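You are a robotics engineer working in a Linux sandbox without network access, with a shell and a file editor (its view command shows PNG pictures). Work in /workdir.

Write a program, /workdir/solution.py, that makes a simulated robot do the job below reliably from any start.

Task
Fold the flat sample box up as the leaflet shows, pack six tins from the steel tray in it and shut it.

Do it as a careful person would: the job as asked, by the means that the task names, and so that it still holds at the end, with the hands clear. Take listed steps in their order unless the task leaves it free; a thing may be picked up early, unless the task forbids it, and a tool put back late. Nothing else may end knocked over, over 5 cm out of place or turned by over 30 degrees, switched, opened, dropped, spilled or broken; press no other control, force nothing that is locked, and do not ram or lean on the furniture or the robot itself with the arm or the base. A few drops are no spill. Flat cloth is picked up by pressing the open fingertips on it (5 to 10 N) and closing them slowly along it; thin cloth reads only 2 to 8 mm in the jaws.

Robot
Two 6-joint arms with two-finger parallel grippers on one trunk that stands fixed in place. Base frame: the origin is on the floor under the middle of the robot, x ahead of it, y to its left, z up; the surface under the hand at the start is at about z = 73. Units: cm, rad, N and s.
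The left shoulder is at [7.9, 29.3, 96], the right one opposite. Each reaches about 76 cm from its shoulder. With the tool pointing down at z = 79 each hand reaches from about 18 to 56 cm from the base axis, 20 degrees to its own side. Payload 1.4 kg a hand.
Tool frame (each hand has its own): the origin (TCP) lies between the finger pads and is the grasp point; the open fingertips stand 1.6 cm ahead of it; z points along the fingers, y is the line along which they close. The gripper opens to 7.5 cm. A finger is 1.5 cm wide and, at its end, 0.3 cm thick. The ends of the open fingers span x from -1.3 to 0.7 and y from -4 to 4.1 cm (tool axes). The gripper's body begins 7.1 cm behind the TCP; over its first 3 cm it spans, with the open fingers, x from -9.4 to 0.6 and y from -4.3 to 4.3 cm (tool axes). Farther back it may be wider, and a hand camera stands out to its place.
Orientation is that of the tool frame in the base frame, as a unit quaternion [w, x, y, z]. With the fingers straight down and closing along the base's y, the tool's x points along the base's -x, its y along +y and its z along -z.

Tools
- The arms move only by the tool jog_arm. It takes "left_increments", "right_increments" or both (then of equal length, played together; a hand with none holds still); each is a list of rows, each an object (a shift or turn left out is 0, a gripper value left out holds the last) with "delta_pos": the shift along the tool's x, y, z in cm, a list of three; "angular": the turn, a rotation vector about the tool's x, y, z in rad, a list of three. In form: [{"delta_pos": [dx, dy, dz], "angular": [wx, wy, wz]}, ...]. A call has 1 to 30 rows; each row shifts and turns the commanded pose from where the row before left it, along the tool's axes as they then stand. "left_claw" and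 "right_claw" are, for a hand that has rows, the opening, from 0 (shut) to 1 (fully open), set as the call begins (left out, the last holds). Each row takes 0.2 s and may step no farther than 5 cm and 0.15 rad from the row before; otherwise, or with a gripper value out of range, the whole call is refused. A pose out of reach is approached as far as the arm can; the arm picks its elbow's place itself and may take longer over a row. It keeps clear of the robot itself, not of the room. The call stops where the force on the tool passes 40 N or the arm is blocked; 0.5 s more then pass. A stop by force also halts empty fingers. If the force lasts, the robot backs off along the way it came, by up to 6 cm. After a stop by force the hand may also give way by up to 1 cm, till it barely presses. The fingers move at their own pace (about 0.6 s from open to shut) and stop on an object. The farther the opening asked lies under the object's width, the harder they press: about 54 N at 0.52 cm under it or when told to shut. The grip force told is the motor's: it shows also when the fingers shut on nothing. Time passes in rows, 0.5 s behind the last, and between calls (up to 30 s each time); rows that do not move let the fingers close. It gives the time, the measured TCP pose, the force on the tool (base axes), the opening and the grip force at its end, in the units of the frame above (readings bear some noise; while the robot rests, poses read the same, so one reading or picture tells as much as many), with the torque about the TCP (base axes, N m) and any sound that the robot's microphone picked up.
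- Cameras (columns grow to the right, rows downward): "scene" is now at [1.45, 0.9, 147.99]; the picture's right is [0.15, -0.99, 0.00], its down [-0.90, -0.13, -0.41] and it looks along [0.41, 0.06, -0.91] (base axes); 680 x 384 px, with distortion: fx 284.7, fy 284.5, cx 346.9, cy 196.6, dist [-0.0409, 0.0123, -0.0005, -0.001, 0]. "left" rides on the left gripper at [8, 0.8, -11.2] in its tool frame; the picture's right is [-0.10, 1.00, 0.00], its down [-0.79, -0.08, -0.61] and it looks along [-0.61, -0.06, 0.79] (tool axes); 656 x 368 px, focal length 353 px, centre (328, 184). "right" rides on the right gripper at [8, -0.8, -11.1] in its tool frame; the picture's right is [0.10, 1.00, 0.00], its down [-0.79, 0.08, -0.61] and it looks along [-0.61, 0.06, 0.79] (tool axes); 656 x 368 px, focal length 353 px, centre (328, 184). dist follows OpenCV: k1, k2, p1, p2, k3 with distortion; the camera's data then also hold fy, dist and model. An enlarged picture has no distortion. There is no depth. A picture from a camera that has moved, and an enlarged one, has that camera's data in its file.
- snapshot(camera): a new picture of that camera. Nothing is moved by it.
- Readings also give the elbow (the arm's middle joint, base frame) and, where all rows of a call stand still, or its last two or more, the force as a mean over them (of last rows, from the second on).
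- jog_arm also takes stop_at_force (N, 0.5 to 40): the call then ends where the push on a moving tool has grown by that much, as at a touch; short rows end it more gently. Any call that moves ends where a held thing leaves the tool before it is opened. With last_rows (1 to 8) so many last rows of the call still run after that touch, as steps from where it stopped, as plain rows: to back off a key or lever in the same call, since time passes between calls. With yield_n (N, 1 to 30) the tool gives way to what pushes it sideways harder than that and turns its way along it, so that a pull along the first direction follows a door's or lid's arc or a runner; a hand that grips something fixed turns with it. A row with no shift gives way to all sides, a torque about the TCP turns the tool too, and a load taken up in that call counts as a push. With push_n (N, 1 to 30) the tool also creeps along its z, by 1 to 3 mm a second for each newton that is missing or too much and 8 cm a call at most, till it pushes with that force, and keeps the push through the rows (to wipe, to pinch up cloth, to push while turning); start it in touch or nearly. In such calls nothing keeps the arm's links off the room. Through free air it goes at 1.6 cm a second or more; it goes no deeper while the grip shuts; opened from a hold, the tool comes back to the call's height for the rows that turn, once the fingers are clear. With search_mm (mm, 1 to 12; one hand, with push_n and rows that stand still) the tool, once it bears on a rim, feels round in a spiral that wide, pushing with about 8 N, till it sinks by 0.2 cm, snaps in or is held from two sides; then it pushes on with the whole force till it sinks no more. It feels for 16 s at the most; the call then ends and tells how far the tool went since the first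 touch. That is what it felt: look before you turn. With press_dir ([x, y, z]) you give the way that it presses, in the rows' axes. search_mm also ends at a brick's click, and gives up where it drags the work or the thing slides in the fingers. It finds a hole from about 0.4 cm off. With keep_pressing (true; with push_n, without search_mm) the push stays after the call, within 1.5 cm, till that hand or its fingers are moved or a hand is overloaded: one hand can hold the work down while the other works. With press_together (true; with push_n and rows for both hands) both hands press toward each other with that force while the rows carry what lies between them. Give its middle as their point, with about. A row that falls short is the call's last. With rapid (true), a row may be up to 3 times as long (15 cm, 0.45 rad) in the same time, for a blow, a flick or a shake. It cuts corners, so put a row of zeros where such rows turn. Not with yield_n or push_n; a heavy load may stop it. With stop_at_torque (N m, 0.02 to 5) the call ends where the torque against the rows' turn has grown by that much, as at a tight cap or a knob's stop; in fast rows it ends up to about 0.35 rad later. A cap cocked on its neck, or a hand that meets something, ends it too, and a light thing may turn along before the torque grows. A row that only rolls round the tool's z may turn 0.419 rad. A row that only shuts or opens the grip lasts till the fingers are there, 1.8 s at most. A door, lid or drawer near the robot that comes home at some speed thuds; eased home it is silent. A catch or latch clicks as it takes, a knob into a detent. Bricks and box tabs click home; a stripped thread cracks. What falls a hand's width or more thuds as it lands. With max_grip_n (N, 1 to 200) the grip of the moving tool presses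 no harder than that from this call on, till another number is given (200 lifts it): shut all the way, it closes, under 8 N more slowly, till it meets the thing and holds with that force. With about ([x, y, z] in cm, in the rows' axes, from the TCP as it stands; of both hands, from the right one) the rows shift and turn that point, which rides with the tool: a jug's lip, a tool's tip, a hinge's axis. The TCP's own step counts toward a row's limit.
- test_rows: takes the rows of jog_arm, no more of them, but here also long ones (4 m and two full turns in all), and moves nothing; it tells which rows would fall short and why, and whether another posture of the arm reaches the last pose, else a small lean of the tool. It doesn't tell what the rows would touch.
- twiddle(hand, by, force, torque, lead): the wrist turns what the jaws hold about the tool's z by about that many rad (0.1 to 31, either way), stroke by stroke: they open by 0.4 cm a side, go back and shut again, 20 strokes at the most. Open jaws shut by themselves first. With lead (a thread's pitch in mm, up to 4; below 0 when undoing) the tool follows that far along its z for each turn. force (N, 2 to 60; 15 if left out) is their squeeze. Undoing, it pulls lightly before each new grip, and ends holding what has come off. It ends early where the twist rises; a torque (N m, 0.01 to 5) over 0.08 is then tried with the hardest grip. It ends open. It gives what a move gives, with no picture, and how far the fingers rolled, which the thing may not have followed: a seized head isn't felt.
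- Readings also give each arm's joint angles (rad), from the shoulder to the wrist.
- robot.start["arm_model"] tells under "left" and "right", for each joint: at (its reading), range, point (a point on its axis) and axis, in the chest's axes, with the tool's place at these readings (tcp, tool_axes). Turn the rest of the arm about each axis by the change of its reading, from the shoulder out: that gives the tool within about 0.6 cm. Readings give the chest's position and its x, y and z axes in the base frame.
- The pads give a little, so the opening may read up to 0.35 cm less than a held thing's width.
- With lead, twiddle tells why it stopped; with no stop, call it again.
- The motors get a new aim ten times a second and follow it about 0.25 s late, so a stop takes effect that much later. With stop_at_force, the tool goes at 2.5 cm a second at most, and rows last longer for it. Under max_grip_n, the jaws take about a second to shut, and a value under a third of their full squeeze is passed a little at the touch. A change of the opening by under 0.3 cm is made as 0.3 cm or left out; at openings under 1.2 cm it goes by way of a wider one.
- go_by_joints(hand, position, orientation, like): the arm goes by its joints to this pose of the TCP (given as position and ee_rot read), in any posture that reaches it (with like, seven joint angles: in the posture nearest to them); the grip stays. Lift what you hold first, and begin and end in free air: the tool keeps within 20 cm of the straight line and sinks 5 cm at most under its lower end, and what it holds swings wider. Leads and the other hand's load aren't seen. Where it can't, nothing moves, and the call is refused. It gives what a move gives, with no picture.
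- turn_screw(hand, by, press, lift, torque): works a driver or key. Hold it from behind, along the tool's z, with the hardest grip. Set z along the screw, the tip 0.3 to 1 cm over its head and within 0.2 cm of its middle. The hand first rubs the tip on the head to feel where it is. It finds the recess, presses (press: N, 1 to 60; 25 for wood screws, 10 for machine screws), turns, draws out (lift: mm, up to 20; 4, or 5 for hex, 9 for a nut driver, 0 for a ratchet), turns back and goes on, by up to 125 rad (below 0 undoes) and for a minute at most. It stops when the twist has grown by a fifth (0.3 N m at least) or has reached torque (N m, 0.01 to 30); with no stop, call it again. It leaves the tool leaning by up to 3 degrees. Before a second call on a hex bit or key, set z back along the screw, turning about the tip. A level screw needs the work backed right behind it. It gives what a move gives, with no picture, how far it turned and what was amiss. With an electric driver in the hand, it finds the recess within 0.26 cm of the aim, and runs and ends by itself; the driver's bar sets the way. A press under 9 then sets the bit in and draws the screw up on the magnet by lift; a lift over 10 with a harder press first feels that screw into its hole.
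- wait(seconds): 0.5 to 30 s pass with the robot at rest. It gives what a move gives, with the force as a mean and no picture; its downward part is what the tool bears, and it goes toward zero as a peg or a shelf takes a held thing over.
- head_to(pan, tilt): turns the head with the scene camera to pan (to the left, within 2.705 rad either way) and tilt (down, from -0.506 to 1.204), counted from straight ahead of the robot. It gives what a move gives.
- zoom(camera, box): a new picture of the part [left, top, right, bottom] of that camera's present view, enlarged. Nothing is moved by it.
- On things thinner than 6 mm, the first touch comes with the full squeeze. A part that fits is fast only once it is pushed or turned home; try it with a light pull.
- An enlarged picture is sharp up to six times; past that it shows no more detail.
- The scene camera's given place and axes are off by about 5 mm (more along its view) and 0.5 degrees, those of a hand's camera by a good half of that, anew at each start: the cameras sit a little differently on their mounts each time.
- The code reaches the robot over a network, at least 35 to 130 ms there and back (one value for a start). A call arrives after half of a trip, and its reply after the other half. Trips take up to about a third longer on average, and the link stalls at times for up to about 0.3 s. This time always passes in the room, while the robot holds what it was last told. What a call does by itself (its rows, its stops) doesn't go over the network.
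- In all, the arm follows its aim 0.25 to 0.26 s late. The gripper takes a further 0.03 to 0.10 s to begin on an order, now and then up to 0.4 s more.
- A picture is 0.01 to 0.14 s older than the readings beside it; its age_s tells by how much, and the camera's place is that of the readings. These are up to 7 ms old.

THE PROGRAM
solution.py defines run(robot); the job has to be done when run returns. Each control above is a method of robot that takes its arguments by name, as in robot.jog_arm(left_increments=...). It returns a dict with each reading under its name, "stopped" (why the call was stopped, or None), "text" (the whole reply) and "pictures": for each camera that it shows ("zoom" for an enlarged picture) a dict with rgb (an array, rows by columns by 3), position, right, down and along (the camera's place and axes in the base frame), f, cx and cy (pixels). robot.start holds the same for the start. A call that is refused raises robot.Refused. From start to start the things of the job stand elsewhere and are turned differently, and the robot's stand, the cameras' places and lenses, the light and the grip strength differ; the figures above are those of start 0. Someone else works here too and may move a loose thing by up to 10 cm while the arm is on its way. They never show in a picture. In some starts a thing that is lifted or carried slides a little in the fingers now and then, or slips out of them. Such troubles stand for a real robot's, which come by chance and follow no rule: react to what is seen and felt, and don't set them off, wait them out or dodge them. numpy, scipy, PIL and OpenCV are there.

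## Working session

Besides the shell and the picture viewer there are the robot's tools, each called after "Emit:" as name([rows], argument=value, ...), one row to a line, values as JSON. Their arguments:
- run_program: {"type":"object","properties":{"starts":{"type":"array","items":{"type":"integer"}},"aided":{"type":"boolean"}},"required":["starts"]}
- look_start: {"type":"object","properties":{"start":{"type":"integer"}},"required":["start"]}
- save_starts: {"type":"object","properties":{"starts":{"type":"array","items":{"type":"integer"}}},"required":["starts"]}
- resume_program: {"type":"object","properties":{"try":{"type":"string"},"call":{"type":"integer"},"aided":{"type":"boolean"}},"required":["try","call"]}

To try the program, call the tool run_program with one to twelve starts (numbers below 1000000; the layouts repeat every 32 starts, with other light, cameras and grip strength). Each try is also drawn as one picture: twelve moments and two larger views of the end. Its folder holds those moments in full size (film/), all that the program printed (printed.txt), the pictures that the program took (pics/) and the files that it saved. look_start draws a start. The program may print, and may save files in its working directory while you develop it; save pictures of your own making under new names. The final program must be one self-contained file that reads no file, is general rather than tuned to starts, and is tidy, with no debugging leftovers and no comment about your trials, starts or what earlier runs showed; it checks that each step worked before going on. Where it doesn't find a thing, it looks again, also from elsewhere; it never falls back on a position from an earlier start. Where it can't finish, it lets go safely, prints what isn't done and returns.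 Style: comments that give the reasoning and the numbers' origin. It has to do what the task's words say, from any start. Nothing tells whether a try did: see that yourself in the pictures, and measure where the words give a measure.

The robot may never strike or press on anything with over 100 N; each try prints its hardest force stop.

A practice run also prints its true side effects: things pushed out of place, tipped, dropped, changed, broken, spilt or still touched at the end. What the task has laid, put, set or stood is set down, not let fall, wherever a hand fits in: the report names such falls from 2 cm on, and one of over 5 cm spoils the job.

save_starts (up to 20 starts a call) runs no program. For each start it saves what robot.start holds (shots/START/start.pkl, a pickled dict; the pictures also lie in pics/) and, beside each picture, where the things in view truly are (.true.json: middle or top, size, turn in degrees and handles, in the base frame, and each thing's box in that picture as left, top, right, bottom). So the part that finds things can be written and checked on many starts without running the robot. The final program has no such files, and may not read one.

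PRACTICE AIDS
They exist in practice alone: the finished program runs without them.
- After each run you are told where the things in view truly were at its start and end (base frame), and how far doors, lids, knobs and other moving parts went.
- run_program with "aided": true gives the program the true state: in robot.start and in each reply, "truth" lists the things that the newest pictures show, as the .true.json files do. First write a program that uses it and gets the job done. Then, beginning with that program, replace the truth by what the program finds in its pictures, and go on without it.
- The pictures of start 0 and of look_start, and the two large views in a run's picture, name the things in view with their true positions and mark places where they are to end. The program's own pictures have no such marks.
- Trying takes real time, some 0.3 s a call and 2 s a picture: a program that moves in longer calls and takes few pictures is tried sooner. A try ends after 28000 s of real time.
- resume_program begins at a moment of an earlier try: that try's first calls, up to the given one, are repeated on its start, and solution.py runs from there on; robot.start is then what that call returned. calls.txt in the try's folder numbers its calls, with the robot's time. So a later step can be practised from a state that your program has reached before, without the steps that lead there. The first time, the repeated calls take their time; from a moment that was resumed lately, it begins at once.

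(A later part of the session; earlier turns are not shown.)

```bash
cd /workdir; cat dev/src/j_job.py; cat dev/src/i_tins.py
```

```text
# ---------------------------------------------------------------- the job
class Unfinished(Exception):
    """A step could not be done, so those after it can't be either."""


LOCKED = {"front": 89.5, "rim": 85, "inner": 94.5, **SQUARE}  # the double wall holds the front ears, and they the sides
DOUBLED = {"front": 90, "rim": 74, "inner": 105, **SQUARE}  # but with its tabs still on the floor
SPRUNG = {"front": 51, "rim": 45, "inner": 66}  # open again from there
# How far the ears are bent. The front ones then rest at about 70 degrees, and so lie sprung against their wall once it stands.
EAR_TOP = {"front": 143, "back": 165}
SHUT = {"back": 88, "lid": 93, "flap": 87}  # the lid's top then lies level on the walls


class Job(Packer):
    def __init__(self, robot):
        super().__init__(robot)
        self.relief = dict.fromkeys(PINCHED, 0)  # N by which a fold is to press less, where it has overloaded the arm
        self.least_lift = 14.5  # degrees of the front wall's end, for fingertips to go under it
        self.top_bent = self.squeezed = self.pressed_home = self.lid_lifted = False

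    def pursue(self, what, attempt, measure, wanted, least, tries):
        """Attempt a step till the measure of it is as wanted. The least will do, if one more attempt doesn't better it."""
        spare, self.setbacks = 1, 0
        for _ in range(tries):
            if measure() >= wanted or measure() >= least and not spare:
                return
            try:
                enough = measure() >= least
                self.whim = self.random.normal(0, 0.25 * np.clip(self.setbacks - 1, 0, 2), 6)
                attempt()
                spare, self.setbacks = spare - enough, 0
            except Trouble as trouble:
                print(f"While {what}: {trouble}.")
                self.setbacks += 1
                self.recover()
        if measure() < least:
            raise Unfinished(what)

    def recover(self):
        """Let go of everything and look afresh."""
        for _ in range(3):
            with suppress(Trouble):
                self.let_go()
                for hand in list(self.carrying):
                    self.put_down(hand)
                return self.survey()
        raise Unfinished("finding the box")

    def begin(self):
        self.play({hand: [self.command(hand, PARKED[hand])] for hand in HANDS}, 20)
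        self.survey()

    def fold_in_jaws(self, name):
        parts = ("rim", "inner") if name == "rim" else (name,)
        plan = self.arrange(lambda box: self.plan_pinch(box, name, self.angle(*parts)))
        top = plan.top
        if name == "rim":  # two creases in a row spring back twice as far
            self.expect({"rim": 0.75 * rest_after(top - YIELD), "inner": 0.25 * rest_after(top - YIELD)})
        elif name in SIDES and top > 130:  # pressed home, which bends its ears back a little
            self.expect({name: 82, f"{name} front ear": -8, f"{name} back ear": -8})
        else:
            self.expect({name: rest_after(top)})
        try:
            self.pinch(plan, self.relief[name])
        except Overload:
            self.relief[name] = min(self.relief[name] + 3, 6)
            raise
        self.look(plan.hand)

    def raise_side(self, name):
        # A side stands after three goes, from these angles; the box is first put where all can be reached.
        if self.angle(name) < FLAT:
            for _ in range(2):
                if not self.shift_box(lambda box: all(self.plan_pinch(box, name, rest) for rest in (0, 17, 36)), settle=True):
                    break
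        self.fold_in_jaws(name)

    def fold_ear(self, name):
        top = EAR_TOP[name.split()[1]]
        turn, place = self.arrange(lambda box: self.plan_ear(box, name, top))
        self.hold(OTHER[turn.hand], place, 18)
        self.expect({name: rest_after(top) - 10, NET[name].parent: 84})
        self.turn(turn)
        self.look(turn.hand)

    def front_progress(self):
        """0: the front wall is flat; 1: its end is lifted; 2: it leans; 3: its top is bent over; 4: it is doubled;
        5: its tabs have clicked; 6: they are pressed home."""
        front, bend = self.angle("front"), self.angle("rim", "inner")
        if front > 80 and bend > 160:
            return 4 if self.clicks < 2 else 5 + self.pressed_home
        if front > 20 and self.top_bent:
            return 3
        return 2 if front > 28 else 1 if bend > self.least_lift else 0

    def scoop_front(self):
        push, place = self.arrange(self.plan_scoop)
        self.hold(OTHER[push.hand], place, 22)
        self.expect({"front": 42, "rim": self.angle("rim") + 3, "inner": self.angle("inner") + 2})
        poses = self.push(push)
        self.move(push.hand, [*poses[-2:], shifted(poses[-1], 3 * Z + self.world.box()[:3, 1])])
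        self.look(push.hand)
        if self.angle("front") < 15:  # the fingertips have missed the gap
            self.least_lift = min(self.angle("rim", "inner") + 2, 21)

    def bend_front(self):
        turn = self.arrange(lambda box: self.plan_bend(box, 119))
        self.unhold(OTHER[turn.hand])
        bent = front_shape(42, 57)
        self.expect(bent)
        self.turn(turn, 200)
        # From above, a bend looks much like a steeper wall. That the grip held to the end tells more.
        self.shapes, self.top_bent = [bent], True
        self.look(turn.hand)

    def roll_front(self):
        push, place = self.arrange(self.plan_roll)
        self.hold(OTHER[push.hand], place, 22)
        self.shapes, self.clicks, self.squeezed = [DOUBLED, SPRUNG, front_shape(50, 85), {}], 0, False
        self.roll(push)
        self.look_at_front(push.hand)

    def look_at_front(self, hand):
        """Once both tabs have clicked, the wall's shape is known better than a picture tells it."""
        if self.clicks >= 2:
            self.world, self.shapes = self.world.locking(LOCKED), [{}]
        self.look(hand)

    def seat_tabs(self):
        """A squeeze brings the tabs over their slots and a press sends them down, so these take turns."""
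        self.squeezed = not self.squeezed
        if not self.squeezed:
            return self.press_tabs()
        plan = self.arrange(self.plan_squeeze)
        self.shapes = [DOUBLED, SPRUNG]
        self.squeeze(plan)
        self.look_at_front(plan.hand)

    def press_tabs(self):
        hand, place = self.arrange(lambda box: self.plan_press(box, np.array([[0, 7.25, WALL_HEIGHT + 0.1]]), DOUBLE_WALL))
        self.shapes = [DOUBLED, SPRUNG] if self.clicks < 2 else [{}]
        self.press(hand, place, (10, 18, 26, 31))
        self.pressed_home = self.clicks >= 2
        self.look_at_front(hand)

    def double_front(self):
        (lambda: self.fold_in_jaws("rim"), self.scoop_front, self.bend_front, self.roll_front, self.seat_tabs, self.press_tabs)[self.front_progress()]()

    def flatten_ear(self, name):
        push, place = self.arrange(lambda box: self.plan_flatten(box, name))
        self.hold(OTHER[push.hand], place, 14)
        self.expect({name: 93})
        poses = self.push(push)
        self.move(push.hand, [*poses[-3:], shifted(poses[-1], 5 * Z)], speed=8)
        self.look(push.hand)

    def lid_progress(self):
        """0: the back wall lies flat; 1: it leans; 2: the lid is ajar with its flap inside; 3: it is shut."""
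        slope = self.angle("back", "lid")
        if self.angle("flap") > 70 and slope > 160:
            return 3 if slope > 175 else 2
        return int(self.angle("back") > (25 if self.lid_lifted else 32))  # where closing has failed, it is lifted again

    def lift_lid(self):
        turn, place = self.arrange(self.plan_lift)
        self.hold(OTHER[turn.hand], place, 20)
        self.expect({"back": 37, "lid": 0, "flap": self.angle("flap")})
        self.turn(turn)
        self.lid_lifted = True

    def close_lid(self):
        self.lid_lifted = False
        push, place, tuck = self.arrange(self.plan_close)
        self.hold(tuck.hand, place, 16)
        # Short of shut, the lid either hangs by its wings with the flap in or out, or springs back with the back wall.
        flap, now = self.angle("flap"), {name: self.angle(name) for name in SHUT}
        self.shapes = [SHUT, *({"back": 87, "lid": lid, "flap": bent} for lid in (86, 75, 60) for bent in (85, flap)),
                       *({"back": 47, "lid": lid, "flap": flap} for lid in (8, 21, 34, 48)), now]
        self.close(push, tuck)

    def press_lid(self):
        points = apply(self.folded(np.eye(4))["lid"], [[u, FLAP_V + 2, 0] for u in (0, 3, -3)])
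        hand, place = self.arrange(lambda box: self.plan_press(box, points, ("lid", "flap")))
        self.expect(SHUT)
        self.press(hand, place, (10, 14))

    def shut_lid(self):
        (self.lift_lid, self.close_lid, self.press_lid)[self.lid_progress()]()
        self.survey()

    def steps(self):
        """The job in the leaflet's order: what is being done, the attempt, its measure, the wanted and least measure, the tries."""
        def by_angle(what, attempt, name, *rest):
            return what, lambda: attempt(name), lambda: self.angle(name), *rest

        ears = [f"{side} {end} ear" for end in ("back", "front") for side in ("far", "near")]
        return [("finding the box", self.begin, lambda: bool(self.first_sight), 1, 1, 2),
                *(by_angle(f"raising the {name} side", self.raise_side, name, 78, 66, 16) for name in SIDES),
                *(by_angle(f"folding the {name} in", self.fold_ear, name, 60, 54, 6) for name in ears),
                ("doubling the front wall", self.double_front, self.front_progress, 6, 6, 22),
                # Wings and flap can only be creased against the table, so before the back wall rises.
                *(by_angle(f"folding the {name} in", self.fold_in_jaws, name, 86, 80, 10) for name in ("far wing", "near wing")),
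                by_angle("folding the flap in", self.fold_in_jaws, "flap", 42, 36, 8),
                *(by_angle(f"pressing the {name} home", self.flatten_ear, name, 87, 80, 4) for name in ears[:2]),
                ("packing the tins", self.pack, lambda: len(self.room.packed), TIN_COUNT, TIN_COUNT, 14),
                ("shutting the lid", self.shut_lid, self.lid_progress, 3, 3, 9)]


def run(robot):
    job = Job(robot)
    steps = job.steps()
    try:
        while steps:
            job.pursue(*steps[0])
            steps.pop(0)
        print("The box is folded, holds six tins and is shut.")
    except Unfinished as step:
        print(f"Failed at {step}. Not done: " + "; ".join(what for what, *_ in steps) + ".")
        job.let_go()
    for hand in HANDS:
        with suppress(Trouble):
            job.park(hand)


# ---------------------------------------------------------------- the tins
TIN_OPEN, TIN_LOOSE = 6.6, 5.1  # the opening to take a tin, and to let it go among others
OVER_TINS, OVER_TRAY, OVER_WALLS = 3.3, 5.0, 6.4  # how high a tin is carried, and from where it is looked at


def common_grip(picks, places):
    """The best hand and tilt that are good both to take a tin and to set it down: (merit, (hand, tilt))."""
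    return max(((picks[key][0] + places[key][0], key) for key in picks if key in places), default=(-9, None))


def upright(grips):
    """The grips that are tilted least; steeper ones set a tin down a centimetre off its spot."""
    most = max(15, min(abs(tilt) for _, tilt in grips))
    return {key: grip for key, grip in grips.items() if abs(key[1]) <= most}


class Packer(Hands):
    def tin_grips(self, box, middle, opening, rise):
        """For each hand and tilt about the jaws' line, the best way round to hold a tin here: {(hand, tilt): (merit, pose)}."""
        sprung = {name: self.angle(name) - 12 for name in ("near back ear", "far back ear")}  # they give that much and come back
        stages, grips = [Stage(opening, self.folded(box, **sprung), ("table", "floor"))] * 3, {}
        for tilt in (0, 15, -15, 28, -28, 40, -40):
            turns = np.array([jaw_turn(rot(Z * yaw) @ X, 0, 1, tilt) for yaw in rad(np.arange(0, 360, 10))])
            down = frames_of(turns, middle + (0.3 + abs(tilt) / 200) * Z - turns @ TIN_GRIP)
            poses = np.stack([frame(p=height * Z) @ down for height in (rise, rise / 2, 0)], 1)
            for hand in HANDS:
                # A stretched arm is less true. A negative tilt lowers the camera, which then sees the lid at a slant.
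                bend = self.room.reach(hand, poses)[0][..., 2].min(1) - FOREARM_BEND
                cost = np.where(bend > 0.55, 1.5 * np.maximum(0.8 - bend, 0), np.inf) + max(tilt / 100, -tilt / 60)
                found = self.choose(hand, poses, stages, cost)
                if found:
                    grips[hand, tilt] = found[0], down[found[1]]
        return grips

    def in_box(self, tin):
        return NET["floor"].outside(apply(inverse(self.world.box()), tin)) < 0

    def plan_spots(self, box):
        """The free spots, each with the grips that are good there whichever others are filled; None if one is out of reach."""
        room, places = self.room, []
        packed, loose = room.packed, room.loose
        spots = np.delete(SPOTS, linear_sum_assignment(cdist(np.reshape(packed, (-1, 3)), SPOTS))[1], 0)
        room.loose = [tin for tin in loose if not self.in_box(tin)]
        for k, spot in enumerate(spots):
            room.packed = [*packed, *np.delete(spots, k, 0)]
            places.append(self.tin_grips(box, apply(box, spot), TIN_LOOSE, OVER_WALLS) if all(places) else {})
        room.packed, room.loose = packed, loose
        return all(places) and list(zip(spots, places))

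    def tins_near(self, view, middle, reach, rises=(0,)):
        """The tins that a hand's view shows at about this place, nearest first.

        The arm's errors may put their lids higher by these rises (mostly under 0.4 cm); at the right one they look their true size.
        """
        def search(rise):
            return find_tins(view, self.world.camera(view), middle[2] + rise + TIN_HEIGHT / 2, middle[:2] - reach - 3, [2 * reach + 6] * 2, 0.1)

        weights = [np.exp(max([0] + [score for _, score in search(rise)]) / 0.04 - (rise / 0.4) ** 2 / 2) for rise in rises]
        found = search(np.average(rises, weights=weights))
        return sorted((at for at, score in found if score > CLEAR_LID), key=lambda at: np.linalg.norm(at - middle))

    def opening_for(self, tin):
        return TIN_LOOSE + 0.4 if self.in_box(tin) else TIN_OPEN

    def pick_grips(self, box, tin):
        """The grips to take a tin with. For one that stands badly in the box, the fingers may have to brush the card."""
        for self.room.leniency in (0, 0.5, 1):
            grips = self.tin_grips(box, tin, self.opening_for(tin), OVER_TRAY)
            if grips:
                break
        self.room.leniency = 0
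        return grips

    def take_tin(self, tin, hand, pick):
        """Gives the tin's middle in the tool frame."""
        self.park(OTHER[hand])
        self.travel(hand, shifted(pick, OVER_TRAY * Z), self.opening_for(tin))
        seen = self.tins_near(self.snap(hand), tin, 8, (-0.4, 0, 0.4, 0.8, 1.2))
        # The arm's errors shift all tins alike. One that someone has moved may now stand too close to another.
        shifts = [at - other for at in seen[1:] for other in self.room.loose if other is not tin and np.linalg.norm(at - other) < 2.5]
        allowed = (0.9 if shifts else 2.2) + 0.4 * self.setbacks
        if not seen or np.linalg.norm(seen[0] - tin - np.median(shifts or [0], 0)) > min(allowed, 3):
            raise Trouble("a tin is not where it was")
        pick = shifted(pick, seen[0] - tin)
        self.move(hand, shifted(pick, OVER_TINS * Z), speed=8)
        self.steer({hand: pick})
        if self.force(hand)[2] > 12:
            raise Trouble("a finger came down on something")
        self.set_jaws(hand, 0, 45, rows=5)
        inside = apply(inverse(self.world.tool(hand)), seen[0]) * [1, 0, 1]
        self.room.loose = [other for other in self.room.loose if other is not tin]
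        self.carrying[hand] = pick
        self.move(hand, shifted(pick, OVER_TINS * Z), speed=8)
        self.feel_tin(hand)
        return inside

    def feel_tin(self, hand):
        if not -0.7 < self.world.opening[hand] - 2 * TIN_RADIUS < 0.4:
            del self.carrying[hand]
            raise Trouble("the tin is not in the jaws")

    def carry(self, hand, goal):
        """Take a tin to a pose above the box, level, and no higher than it must go."""
        frames, start = self.world.frames(), self.here(hand)
        poses = np.array([between(start, goal, share) for share in np.linspace(0, 1, 17)])
        tins = poses[:, :3, 3] + poses[:, :3, :3] @ TIN_GRIP
        near_box = NET["floor"].outside(apply(inverse(frames["floor"]), tins)) < 6.5
        poses[:, 2, 3] = np.where(np.maximum.accumulate(near_box), goal[2, 3], start[2, 3])
        stages = [Stage(2 * TIN_RADIUS, frames, other=self.balls(OTHER[hand]))] * len(poses)
        if self.room.spare(hand, poses[None], stages)[0] > 0:
            self.move(hand, poses, speed=16)
        else:
            inward = unit((arm_base(hand) - start[:3, 3]) * [1, 1, 0])
            ends = [shifted(start, (OVER_WALLS - OVER_TINS) * Z + share * inward) for share in (0, 1.5, 3)]
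            self.move(hand, max(ends, key=lambda end: min(self.room.reach(hand, end)[1], 0.1)))
            self.travel(hand, goal)
        self.feel_tin(hand)

    def note_packed(self, view):
        """Correct the places of the packed tins that this view shows."""
        box = self.world.box()
        for at in apply(inverse(box), np.reshape(self.tins_near(view, apply(box, SPOTS.mean(0)), 9), (-1, 3))):
            for k, middle in enumerate(self.room.packed):
                if np.linalg.norm(at - middle) < 1.5:
                    self.room.packed[k] = at

    def set_tin(self, hand, inside, spot, place):
        self.carry(hand, shifted(self.world.box() @ place, OVER_WALLS * Z))
        self.note_packed(self.check(hand))
        for other in self.room.packed:  # give way to a neighbour that stands off its spot
            spot = spot + unit(spot - other) * np.clip(2 * TIN_RADIUS + 0.7 - np.linalg.norm(spot - other), 0, 0.4)
        down = self.world.box() @ shifted(place, spot - apply(place, inside))
        self.move(hand, [shifted(down, OVER_WALLS * Z), shifted(down, OVER_TINS * Z)], speed=8)
        self.steer({hand: shifted(down, 0.8 * Z)})
        if self.force(hand)[2] > 12:
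            raise Trouble("the tin came down on something")
        self.steer({hand: shifted(down, -0.2 * Z)}, speed=5)
        self.feel_tin(hand)
        self.room.packed.append(apply(inverse(self.world.box()) @ self.world.tool(hand), inside) * [1, 1, 0] + spot * Z)
        self.set_jaws(hand, TIN_LOOSE, rows=2)
        del self.carrying[hand]
        self.move(hand, shifted(down, OVER_WALLS * Z), speed=12)

    def put_down(self, hand):
        """Set a tin down outside the box: where it was taken, unless another place has been chosen."""
        pose, here = self.carrying[hand], self.here(hand)
        above = shifted(pose, OVER_TRAY * Z)
        high = max(above[2, 3], here[2, 3], TABLE_Z + OVER_WALLS + 2 if self.in_box(here[:3, 3]) else 0)
        self.move(hand, [shifted(here, (high - here[2, 3]) * Z), shifted(above, (high - above[2, 3]) * Z), shifted(pose, 0.8 * Z)])
        self.steer({hand: shifted(pose, -0.2 * Z)}, speed=5)
        self.set_jaws(hand, TIN_LOOSE + 0.5)
        del self.carrying[hand]
        self.move(hand, above)

    def pass_on(self, tin, picks, places):
        """One hand sets a tin on the table for the other, if that can then pack it upright. Gives its middle and the grips there."""
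        outline = place_cuts(self.world.frames(), slice(None))[0]
        grid = np.array([[x, y, TABLE_Z + TIN_HEIGHT / 2] for x in self.room.edge + np.arange(6, 27, 3) for y in range(-15, 16, 3)])
        free = (at for at in sorted(grid, key=lambda at: np.hypot(at[0] - 38, at[1]))  # both arms work easily about there
                if min(cdist([at], outline).min(), *(slab.distance(at) for slab in self.room.obstacles())) > 7 and not self.in_box(at))
        for middle in islice(free, 12):
            grips = self.tin_grips(self.world.box(), middle, TIN_OPEN, OVER_TRAY)
            key = common_grip(picks, grips)[1]
            if key and common_grip(grips, upright(places))[1]:
                hand = key[0]
                self.take_tin(tin, hand, picks[key][1])
                self.carry(hand, shifted(grips[key][1], OVER_TRAY * Z))
                self.carrying[hand] = grips[key][1]
                self.put_down(hand)
                self.room.loose.append(middle)
                return middle, grips
        return tin, picks

    def pack(self):
        """Carry the loose tins to the free spots, first any that stands badly in the box, and count them again."""
        self.survey()
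        spots = self.arrange(self.plan_spots)
        box = self.world.box()
        tins = [(tin, self.pick_grips(box, tin)) for tin in self.room.loose]
        tins = sorted((entry for entry in tins if entry[1]), key=lambda entry: not self.in_box(entry[0]))
        if not tins:
            raise Trouble("no loose tin is within reach")
        merits = [[common_grip(picks, upright(places))[0] for _, places in spots] for _, picks in tins]
        for n, k in zip(*linear_sum_assignment(merits, maximize=True)):
            (tin, picks), (spot, places) = tins[n], spots[k]
            if not common_grip(picks, upright(places))[1]:
                tin, picks = self.pass_on(tin, picks, places)
            key = common_grip(picks, upright(places))[1] or common_grip(picks, places)[1]
            if not key:
                raise Trouble("no hand reaches both a tin and its spot")
            self.set_tin(key[0], self.take_tin(tin, key[0], picks[key][1]), spot, inverse(box) @ places[key][1])
            self.setbacks = 0
        self.survey()
```

```bash
cd /workdir; cat dev/off.py | head -60; cat dev/fake.py; cat dev/src/d_arm.py
```

```text
# offline: load a job state. usage: exec(open('/workdir/dev/off.py').read()); s=load('058_start11',321)
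import sys,pickle,types,os,glob
os.chdir('/tmp')
src=''.join(open(f).read() for f in sorted(glob.glob('/workdir/dev/src/*.py')))+open('/workdir/dev/lab2.py').read()
exec(src,globals())
Job.setbacks=0;Job.whim=np.zeros(6)
def load(run,call):
    d,what,edge=pickle.loads(pickle.load(open('/workdir/runs/%s/snap.pkl'%run,'rb'))[call])
    s=Job.__new__(Job);s.top_bent=False;s.__dict__.update(d);return s
def worst(s,hand,pose,stage):
    q=arm_angles(hand,pose)[0];b=arm_balls(hand,pose,q,stage.opening);out=[]
    for name,p in NET.items():
        g=np.where(ON_FINGER&(name in stage.touched),9,p.distance(apply(inverse(stage.frames[name]),b)))-RADII-KEEP;out.append((round(g.min(),2),name,int(g.argmin())))
    for name,sl in [('thing',k) for k in s.room.obstacles()]+[('table',s.room.table),('plate',ROBOT_BODY[0])]:
        g=sl.distance(b)-RADII-KEEP
        if name=='plate': g=np.where(ON_HAND,g,99)
        if name=='table' and 'table' in stage.touched: g=np.where(ON_FINGER,9,g)
        out.append((round(g.min(),2),name,int(g.argmin())))
    return [(float(a),n,(np.round(HAND_BALLS[k,[0,2,5]],1).tolist() if k<len(HAND_BALLS) else 'link')) for a,n,k in sorted(out)[:2]]
def why(s,n=3,holder=False):
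    old=s.choose
    def choose(hand,poses,stages,cost,batch=250):
        r=old(hand,poses,stages,cost,batch)
        if holder or stages[0].other is None:
            q,room=s.room.reach(hand,poses);ok=np.flatnonzero(room.min(1)>0.05);print(hand,'reachable',len(ok),'of',len(poses),'result',r)
            if not len(ok): k=room.min(1).argmax();print('   best room',room[k].round(2),'q',q[k,room[k].argmin()].round(2))
            for i in ok[np.argsort(cost[ok])[:n]]:
                sp=np.array([s.room.spare(hand,poses[[i]][:,[j]],[st])[0] for j,st in enumerate(stages)]);j=sp.argmin()
                print('  ',i,round(cost[i],2),np.round(poses[i,1,:3,2],2),np.round(poses[i,1,:3,0],2),np.round(sp,1),j,worst(s,hand,poses[i,j],stages[j]))
        return r
    s.choose=choose
def at(run,call):
    L=pickle.load(open('/workdir/runs/%s/looks.pkl'%run,'rb'))
    l=[l for l in L if l[0]==call][0];s=Job.__new__(Job);s.__dict__.update(pickle.loads(l[3]));return s
def look_at(run,call):
    "state before the look at this call, and its view"
    d='/workdir/runs/%s/'%run;L=pickle.load(open(d+'looks.pkl','rb'))
    pics=sorted(glob.glob(d+'pics/*.png'),key=lambda f:int(os.path.basename(f).split('_')[0]));pics=[p for p in pics if int(os.path.basename(p).split('_')[0])>0]
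    k=[i for i,l in enumerate(L) if l[0]==call][0];n,cam,pic,st,T=L[k]
    s=Job.__new__(Job);s.__dict__.update(pickle.loads(st));img=cv2.imread(pics[k])
    return s,s.masked(cam,dict(pic,rgb=img[...,::-1].copy())),img,T
def draw(s,view,img,world=None,col=(0,0,255)):
    w=world or s.world;idx,px,_=visible_cuts(view,w.camera(view),w.frames())
    for p in px: cv2.circle(img,tuple(map(int,p)),2,col,-1)
    return img
def fs(f): return '%s%d/%d w%d/%d s%d '%('' if f.good else 'BAD ',len(f.found),len(f.expected),f.wrong,f.card,f.score)+' '.join('%s=%.0f'%(sh(k),v) for k,v in f.world.angles().items() if k in ('back','lid','flap'))
def sil(s,view,img,world=None):
    w=world or s.world;pose,frames=w.camera(view),w.frames()
    px=np.mgrid[4:view.size[0]:8,4:view.size[1]:8].reshape(2,-1).T;px=px[view.shows(px)]
    card=np.isfinite(first_panel_hit(frames,pose[:3,3],view.onto_plane(px,pose,TABLE_Z)));g=view.green(px[None])[0]
    img=np.clip(255*(img/255.)**0.6,0,255).astype(np.uint8)
    for p,c,k in zip(px,card,g):
        if c!=k: cv2.circle(img,tuple(map(int,p)),2,(0,0,255) if c else (255,0,0),-1)
    return img
import sys,os,pickle,glob,time,json
os.makedirs('/tmp/fk%s'%sys.argv[1],exist_ok=True);os.chdir('/tmp/fk%s'%sys.argv[1])
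os.environ['OMP_NUM_THREADS']=os.environ['OPENBLAS_NUM_THREADS']='1'
exec(''.join(open(f).read() for f in sorted(glob.glob('/workdir/dev/src/*.py')))+open('/workdir/dev/lab2.py').read())
exec(open('/workdir/dev/why.py').read())
EDGE={**dict.fromkeys((0,11,16,21,24),20),**dict.fromkeys((1,2,5,8,9,10,15,17,22,30),25),**dict.fromkeys((6,12,13,14,18,19,23,25,26,28),30),**dict.fromkeys((3,4,7,20,27,29,31),35)}
def layout(n):
    T=[t for f in glob.glob('/workdir/shots/%d/pics/*.true.json'%n) for d in [json.load(open(f))] for t in (d if isinstance(d,list) else d['things'])]
    b=[t for t in T if t['name']=='flat sample box'][0];tins=[np.array(c) for c in {tuple(t['centre']) for t in T if t['name']=='tin'}]
    tray,c=find_tray(tins);assert c==len(tins)>=3,(n,c,len(tins))
    return frame(rot(Z*rad(b['yaw']+180)),[*b['centre'][:2],73]),tray
class Fake:
    class Refused(Exception): pass
    def __init__(s,n):
        s.start=pickle.load(open('/workdir/shots/%d/start.pkl'%n,'rb'));s.r={k:v for k,v in s.start.items() if k!='pictures'};s.r['text']='';s.T={h:read_pose(s.r,h) for h in HANDS}
    def jog_arm(s,**k):
        r=s.r=dict(s.r,text='')
        for h in HANDS:
            for row in k.get(h+'_increments',[]):
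                s.T[h]=s.T[h]@frame(rot(row['angular']),row['delta_pos']);r['t']+=0.2
                if arm_angles(h,s.T[h])[1]<-0.03: r['text']='out of reach';log('REACH',h,ff(arm_angles(h,s.T[h])[0],2))
            r[h+'_position']=s.T[h][:3,3].tolist();r[h+'_ee_rot']=np.roll(Rotation.from_matrix(s.T[h][:3,:3]).as_quat(),1).tolist()
            r[h+'_joint angles']=np.insert(arm_angles(h,s.T[h])[0],2,0).tolist();r[h+'_wrist_force']=[0,0,0]
            if h+'_claw' in k: r[h+'_grip_width']=round(max(7.5*k[h+'_claw'],4.5 if h in JOB.carrying or k.get('max_grip_n')==45 else 0.27 if k.get('max_grip_n') in (25,30,200) else 0),2)
        return r
def make(n):
    global JOB
    RNG=np.random.default_rng(n+int(os.environ.get('SEED',0))*100)
    B,tray=layout(n);s=JOB=Job(Fake(n));s.world.put_box(B,0.1);s.room.put_edge(EDGE[n]+RNG.uniform(-0.5,1));s.room.put_tray(tray);s.room.loose=list(apply(tray,TRAY_SLOTS))
    x=max(EDGE[n]+35,place_cuts(panel_frames({},B),slice(None))[0][:,0].max()+1.5);s.room.standing=[Slab([(x,B[1,3]-28),(x+20,B[1,3]-38),(x+20,B[1,3]+17),(x,B[1,3]+14)],73,100)]
    for h in HANDS:
        s.room.offsets[h]=rad(RNG.normal([0,-1,1,-3,0,2*SIGN[h]],[1.2,1,1,2.2,1.5,2]));s.room.astray[h]=RNG.normal(0,[1,1.2,0.7])
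    def look(h=None):
        sh_=dict(s.shapes[0])
        if 'rim' in sh_ and len(sh_)==2: r=10.5 if s.angle('rim','inner')<5 else 16.5;sh_={'rim':.78*r,'inner':.22*r}
        for k in SIDES:
            if sh_.get(k,0)>78 and s.clicks<2 and 'front' not in sh_: sh_[k]=80
        if sh_.get('flap',0)>46 and len(sh_)==1: sh_={'flap':48}
        s.world=s.world.supposing(sh_);s.shapes=[{}]
    def survey():
        for h in HANDS: s.park(h)
        look();s.first_sight=True
    def bear(h,pose,at,force,split=None):
        s.play({h:[s.command(h,pose,-force*Z,at)]},4);s.last[h+'_wrist_force']=[0,0,13];return pose
    s.look=look;s.survey=survey;s.check=lambda h:None;s.snap=lambda h:None;s.bear_down=bear;s.note_packed=lambda v:0;s.tins_near=lambda v,m,r,*k:[m];
    def rat(*a): s.clicks+=2*(n%2)
    sq=s.squeeze
    def sq2(p): sq(p);s.clicks=2
    s.ratchet=rat;s.squeeze=sq2
    s.calibrated=set(HANDS);f=s.force;s.force=lambda h:np.array([0,0,13. if h in s.held else 0])
    return s
class Stuck(BaseException): pass
import signal
def alarm(*a): raise Stuck('slow')
signal.signal(signal.SIGALRM,alarm)
@wrap(Hands,'arrange')
def _(old,s,planner):
    signal.alarm(int(os.environ.get('SLOW',45)))
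    try: return old(s,planner)
    except Trouble as e:
        if "can't reach" in str(e): raise Stuck('unreachable')
        raise
    finally: signal.alarm(0)
if __name__=='__main__':
  for n in map(int,sys.argv[2:]):
    LOG=open('log%d.txt'%n,'w');NC[0]=0;s=make(n);t=time.time();res='OK';B=s.world.box()
    sys.stdout=LOG
    try:
        for st in s.steps(): s.pursue(*st)
        for h in HANDS: s.park(h)
    except (Unfinished,Stuck) as e: res='FAIL %s %s'%(e,st[0]);os.makedirs('/workdir/runs/fk%d'%n,exist_ok=True);pickle.dump({0:pickle.dumps((state(s),0,0))},open('/workdir/runs/fk%d/snap.pkl'%n,'wb'))
    sys.stdout=sys.__stdout__;LOG.flush();L=open('log%d.txt'%n).read().split('\n')
    print(n,'e',EDGE[n],ff([*B[:2,3],deg(yaw_of(B))],0),res,NC[0],'calls %ds'%(time.time()-t),[l.split()[2][0]+l.split()[3][0]+l.split()[-1] for l in L if 'PLAN drag' in l or 'PLAN slide' in l],sorted({l for l in L if l.startswith('While')}),flush=True)


# ---------------------------------------------------------------- the arms
# Link sizes (cm) and joint ranges (rad) are those of robot.start["arm_model"].
# The left arm is the mirror image of the right one.
SIGN = {"left": -1, "right": 1}
OTHER = {"left": "right", "right": "left"}
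SHOULDER_OUT, SHOULDER_Z, UPPER_ARM, FOREARM, FOREARM_BEND, WRIST_LINK = 2.0, 96.0, 26.4, 25.22, 0.2403, 7.39
WRIST_TO_TCP = np.array([4.41, 0.0, 16.63])
JOINT_LOW = np.array([-2.583, -1.536, 0.035, -1.536, 0.035, -2.059])
JOINT_HIGH = np.array([3.019, 2.059, 3.054, 1.536, 3.107, 2.059])
MID_RANGE = (JOINT_LOW + JOINT_HIGH) / 2


def arm_base(hand):
    return np.array([6.0, -30.0 * SIGN[hand], 0.0])


def arm_chain(hand, q):
    """The tool's pose for six joint angles, and each joint's point and axis."""
    s = SIGN[hand]
    plane = rot(Z * s * q[0])
    out, across = plane[:, 0], plane[:, 1]
    points = [arm_base(hand), arm_base(hand) + SHOULDER_OUT * out + SHOULDER_Z * Z]
    for length, slope in ((UPPER_ARM, q[1]), (FOREARM, q[1] + q[2] - FOREARM_BEND), (WRIST_LINK, sum(q[1:4]))):
        points.append(points[-1] + length * (np.sin(slope) * out + np.cos(slope) * Z))
    wrist = plane @ rot(Y * sum(q[1:4])) @ rot(X * s * (q[4] - np.pi / 2))
    r = wrist @ rot(Z * s * q[5])
    joint_axes = [s * Z, across, across, across, s * wrist[:, 0], s * wrist[:, 2]]
    return frame(r, points[-1] + r @ WRIST_TO_TCP), np.array(points + points[-1:]), np.array(joint_axes)


def arm_angles(hand, poses, offset=np.zeros(6)):
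    """Elbow-up joint angles for tool poses (any number), and the room left to the nearest joint limit.

    The limits also hold for the joints' readings, which are less than the angles by the offset.
    An elbow bent by less than 0.35 rad counts as at its limit: the robot's reckoning of force fails there.
    """
    s = SIGN[hand]
    r = poses[..., :3, :3]
    wrist = poses[..., :3, 3] - r @ WRIST_TO_TCP - arm_base(hand)
    bearing = np.arctan2(wrist[..., 1], wrist[..., 0])
    c, n = np.cos(bearing)[..., None], np.sin(bearing)[..., None]
    out, across = c * r[..., 0, :] + n * r[..., 1, :], c * r[..., 1, :] - n * r[..., 0, :]
    pitch = np.arctan2(out[..., 2], r[..., 2, 2]) % (2 * np.pi)
    far = np.hypot(wrist[..., 0], wrist[..., 1]) - SHOULDER_OUT - WRIST_LINK * np.sin(pitch)
    up = wrist[..., 2] - SHOULDER_Z - WRIST_LINK * np.cos(pitch)
    cosine = (far ** 2 + up ** 2 - UPPER_ARM ** 2 - FOREARM ** 2) / (2 * UPPER_ARM * FOREARM)
    bend = np.arccos(np.clip(cosine, -1, 1))
    lean = np.arctan2(far, up) - np.arctan2(FOREARM * np.sin(bend), UPPER_ARM + FOREARM * np.cos(bend))
    q = np.stack([s * bearing, lean, bend + FOREARM_BEND, pitch - lean - bend - FOREARM_BEND,
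                  np.pi / 2 - s * np.arcsin(np.clip(across[..., 2], -1, 1)),
                  s * np.arctan2(across[..., 0], across[..., 1])], -1)
    room = np.minimum(q - JOINT_LOW - np.maximum(offset, 0), JOINT_HIGH + np.minimum(offset, 0) - q).min(-1)
    return q, np.minimum(room, np.where(cosine < 1, 0.5 * (bend - max(offset[2], 0)) - 0.125, -0.2 - 3 * (cosine - 1)))


# The hand in its tool frame, from the robot's description and its outline in the
# hand cameras. A finger's cross sections: z, x from, x to, thickness.
FINGER = ((1.6, -0.6, 0.7, 0.28), (-1.4, -4.1, 0.7, 0.8), (-6.2, -9.4, 0.7, 2.5))
TIP, OPEN = 1.6, 7.5  # the fingertips' lead over the TCP, and the widest opening


def box_corners(x, y, z):
    return np.array([[a, b, c] for a in x for b in y for c in z], float)


def finger_pieces(opening):
    """The corners of each finger's two convex halves."""
    pieces = []
    for side in (1, -1):
        rings = [box_corners((x0, x1), side * (opening / 2 + np.array([0, thick])), (z,)) for z, x0, x1, thick in FINGER]
        pieces += [np.vstack(rings[:2]), np.vstack(rings[1:])]
    return pieces


def hand_pieces(opening):
    half = max(4.6, opening / 2 + 2.6)
    return finger_pieces(opening) + [box_corners((-9.4, 0.9), (-half, half), (-6.4, -10.1))]


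WRIST_PIECES = [box_corners((-7.6, -1.2), (-3.2, 3.2), (-10, -20)),  # the gripper's motor
                box_corners((5.5, 10.8), (-3, 3), (-10, -14.8)),  # the camera
                box_corners((-2, 7), (-1.3, 1.3), (-12, -15))]  # its stalk


def link_piece(a, b, radius):
    return np.vstack([p + box_corners(*[(-radius, radius)] * 3) * 0.85 for p in (a, b)])


def arm_pieces(hand, q, opening):
    """Convex pieces that cover the whole arm, in the base frame."""
    tool, points, _ = arm_chain(hand, q)
    links = [link_piece(a, b, r) for a, b, r in zip(points[1:4], points[2:5], (6, 5, 4.5))]
    return [apply(tool, piece) for piece in hand_pieces(opening) + WRIST_PIECES] + links


def sag(hand, q):
    """How far the joints give under the arm's weight, beyond their mean (degrees).

    Hand-camera views of a known object give 0.25 and 0.6 degrees per N m at the
    elbow and the wrist; the masses (kg) need only be rough for that.
    """
    tool, points, joint_axes = arm_chain(hand, q)
    loads = ((1.0, (points[2] + points[3]) / 2), (0.4, points[4]), (0.8, apply(tool, [-3.5, 0, -10])))
    torque = [sum(0.0981 * m * joint_axes[j] @ np.cross(at - points[j], -Z) for m, at in loads[j - 2:]) for j in (2, 3)]
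    return np.array([0, 0, 0.25 * (torque[0] - 4.0), 0.6 * (torque[1] - 0.7), 0, 0])
```

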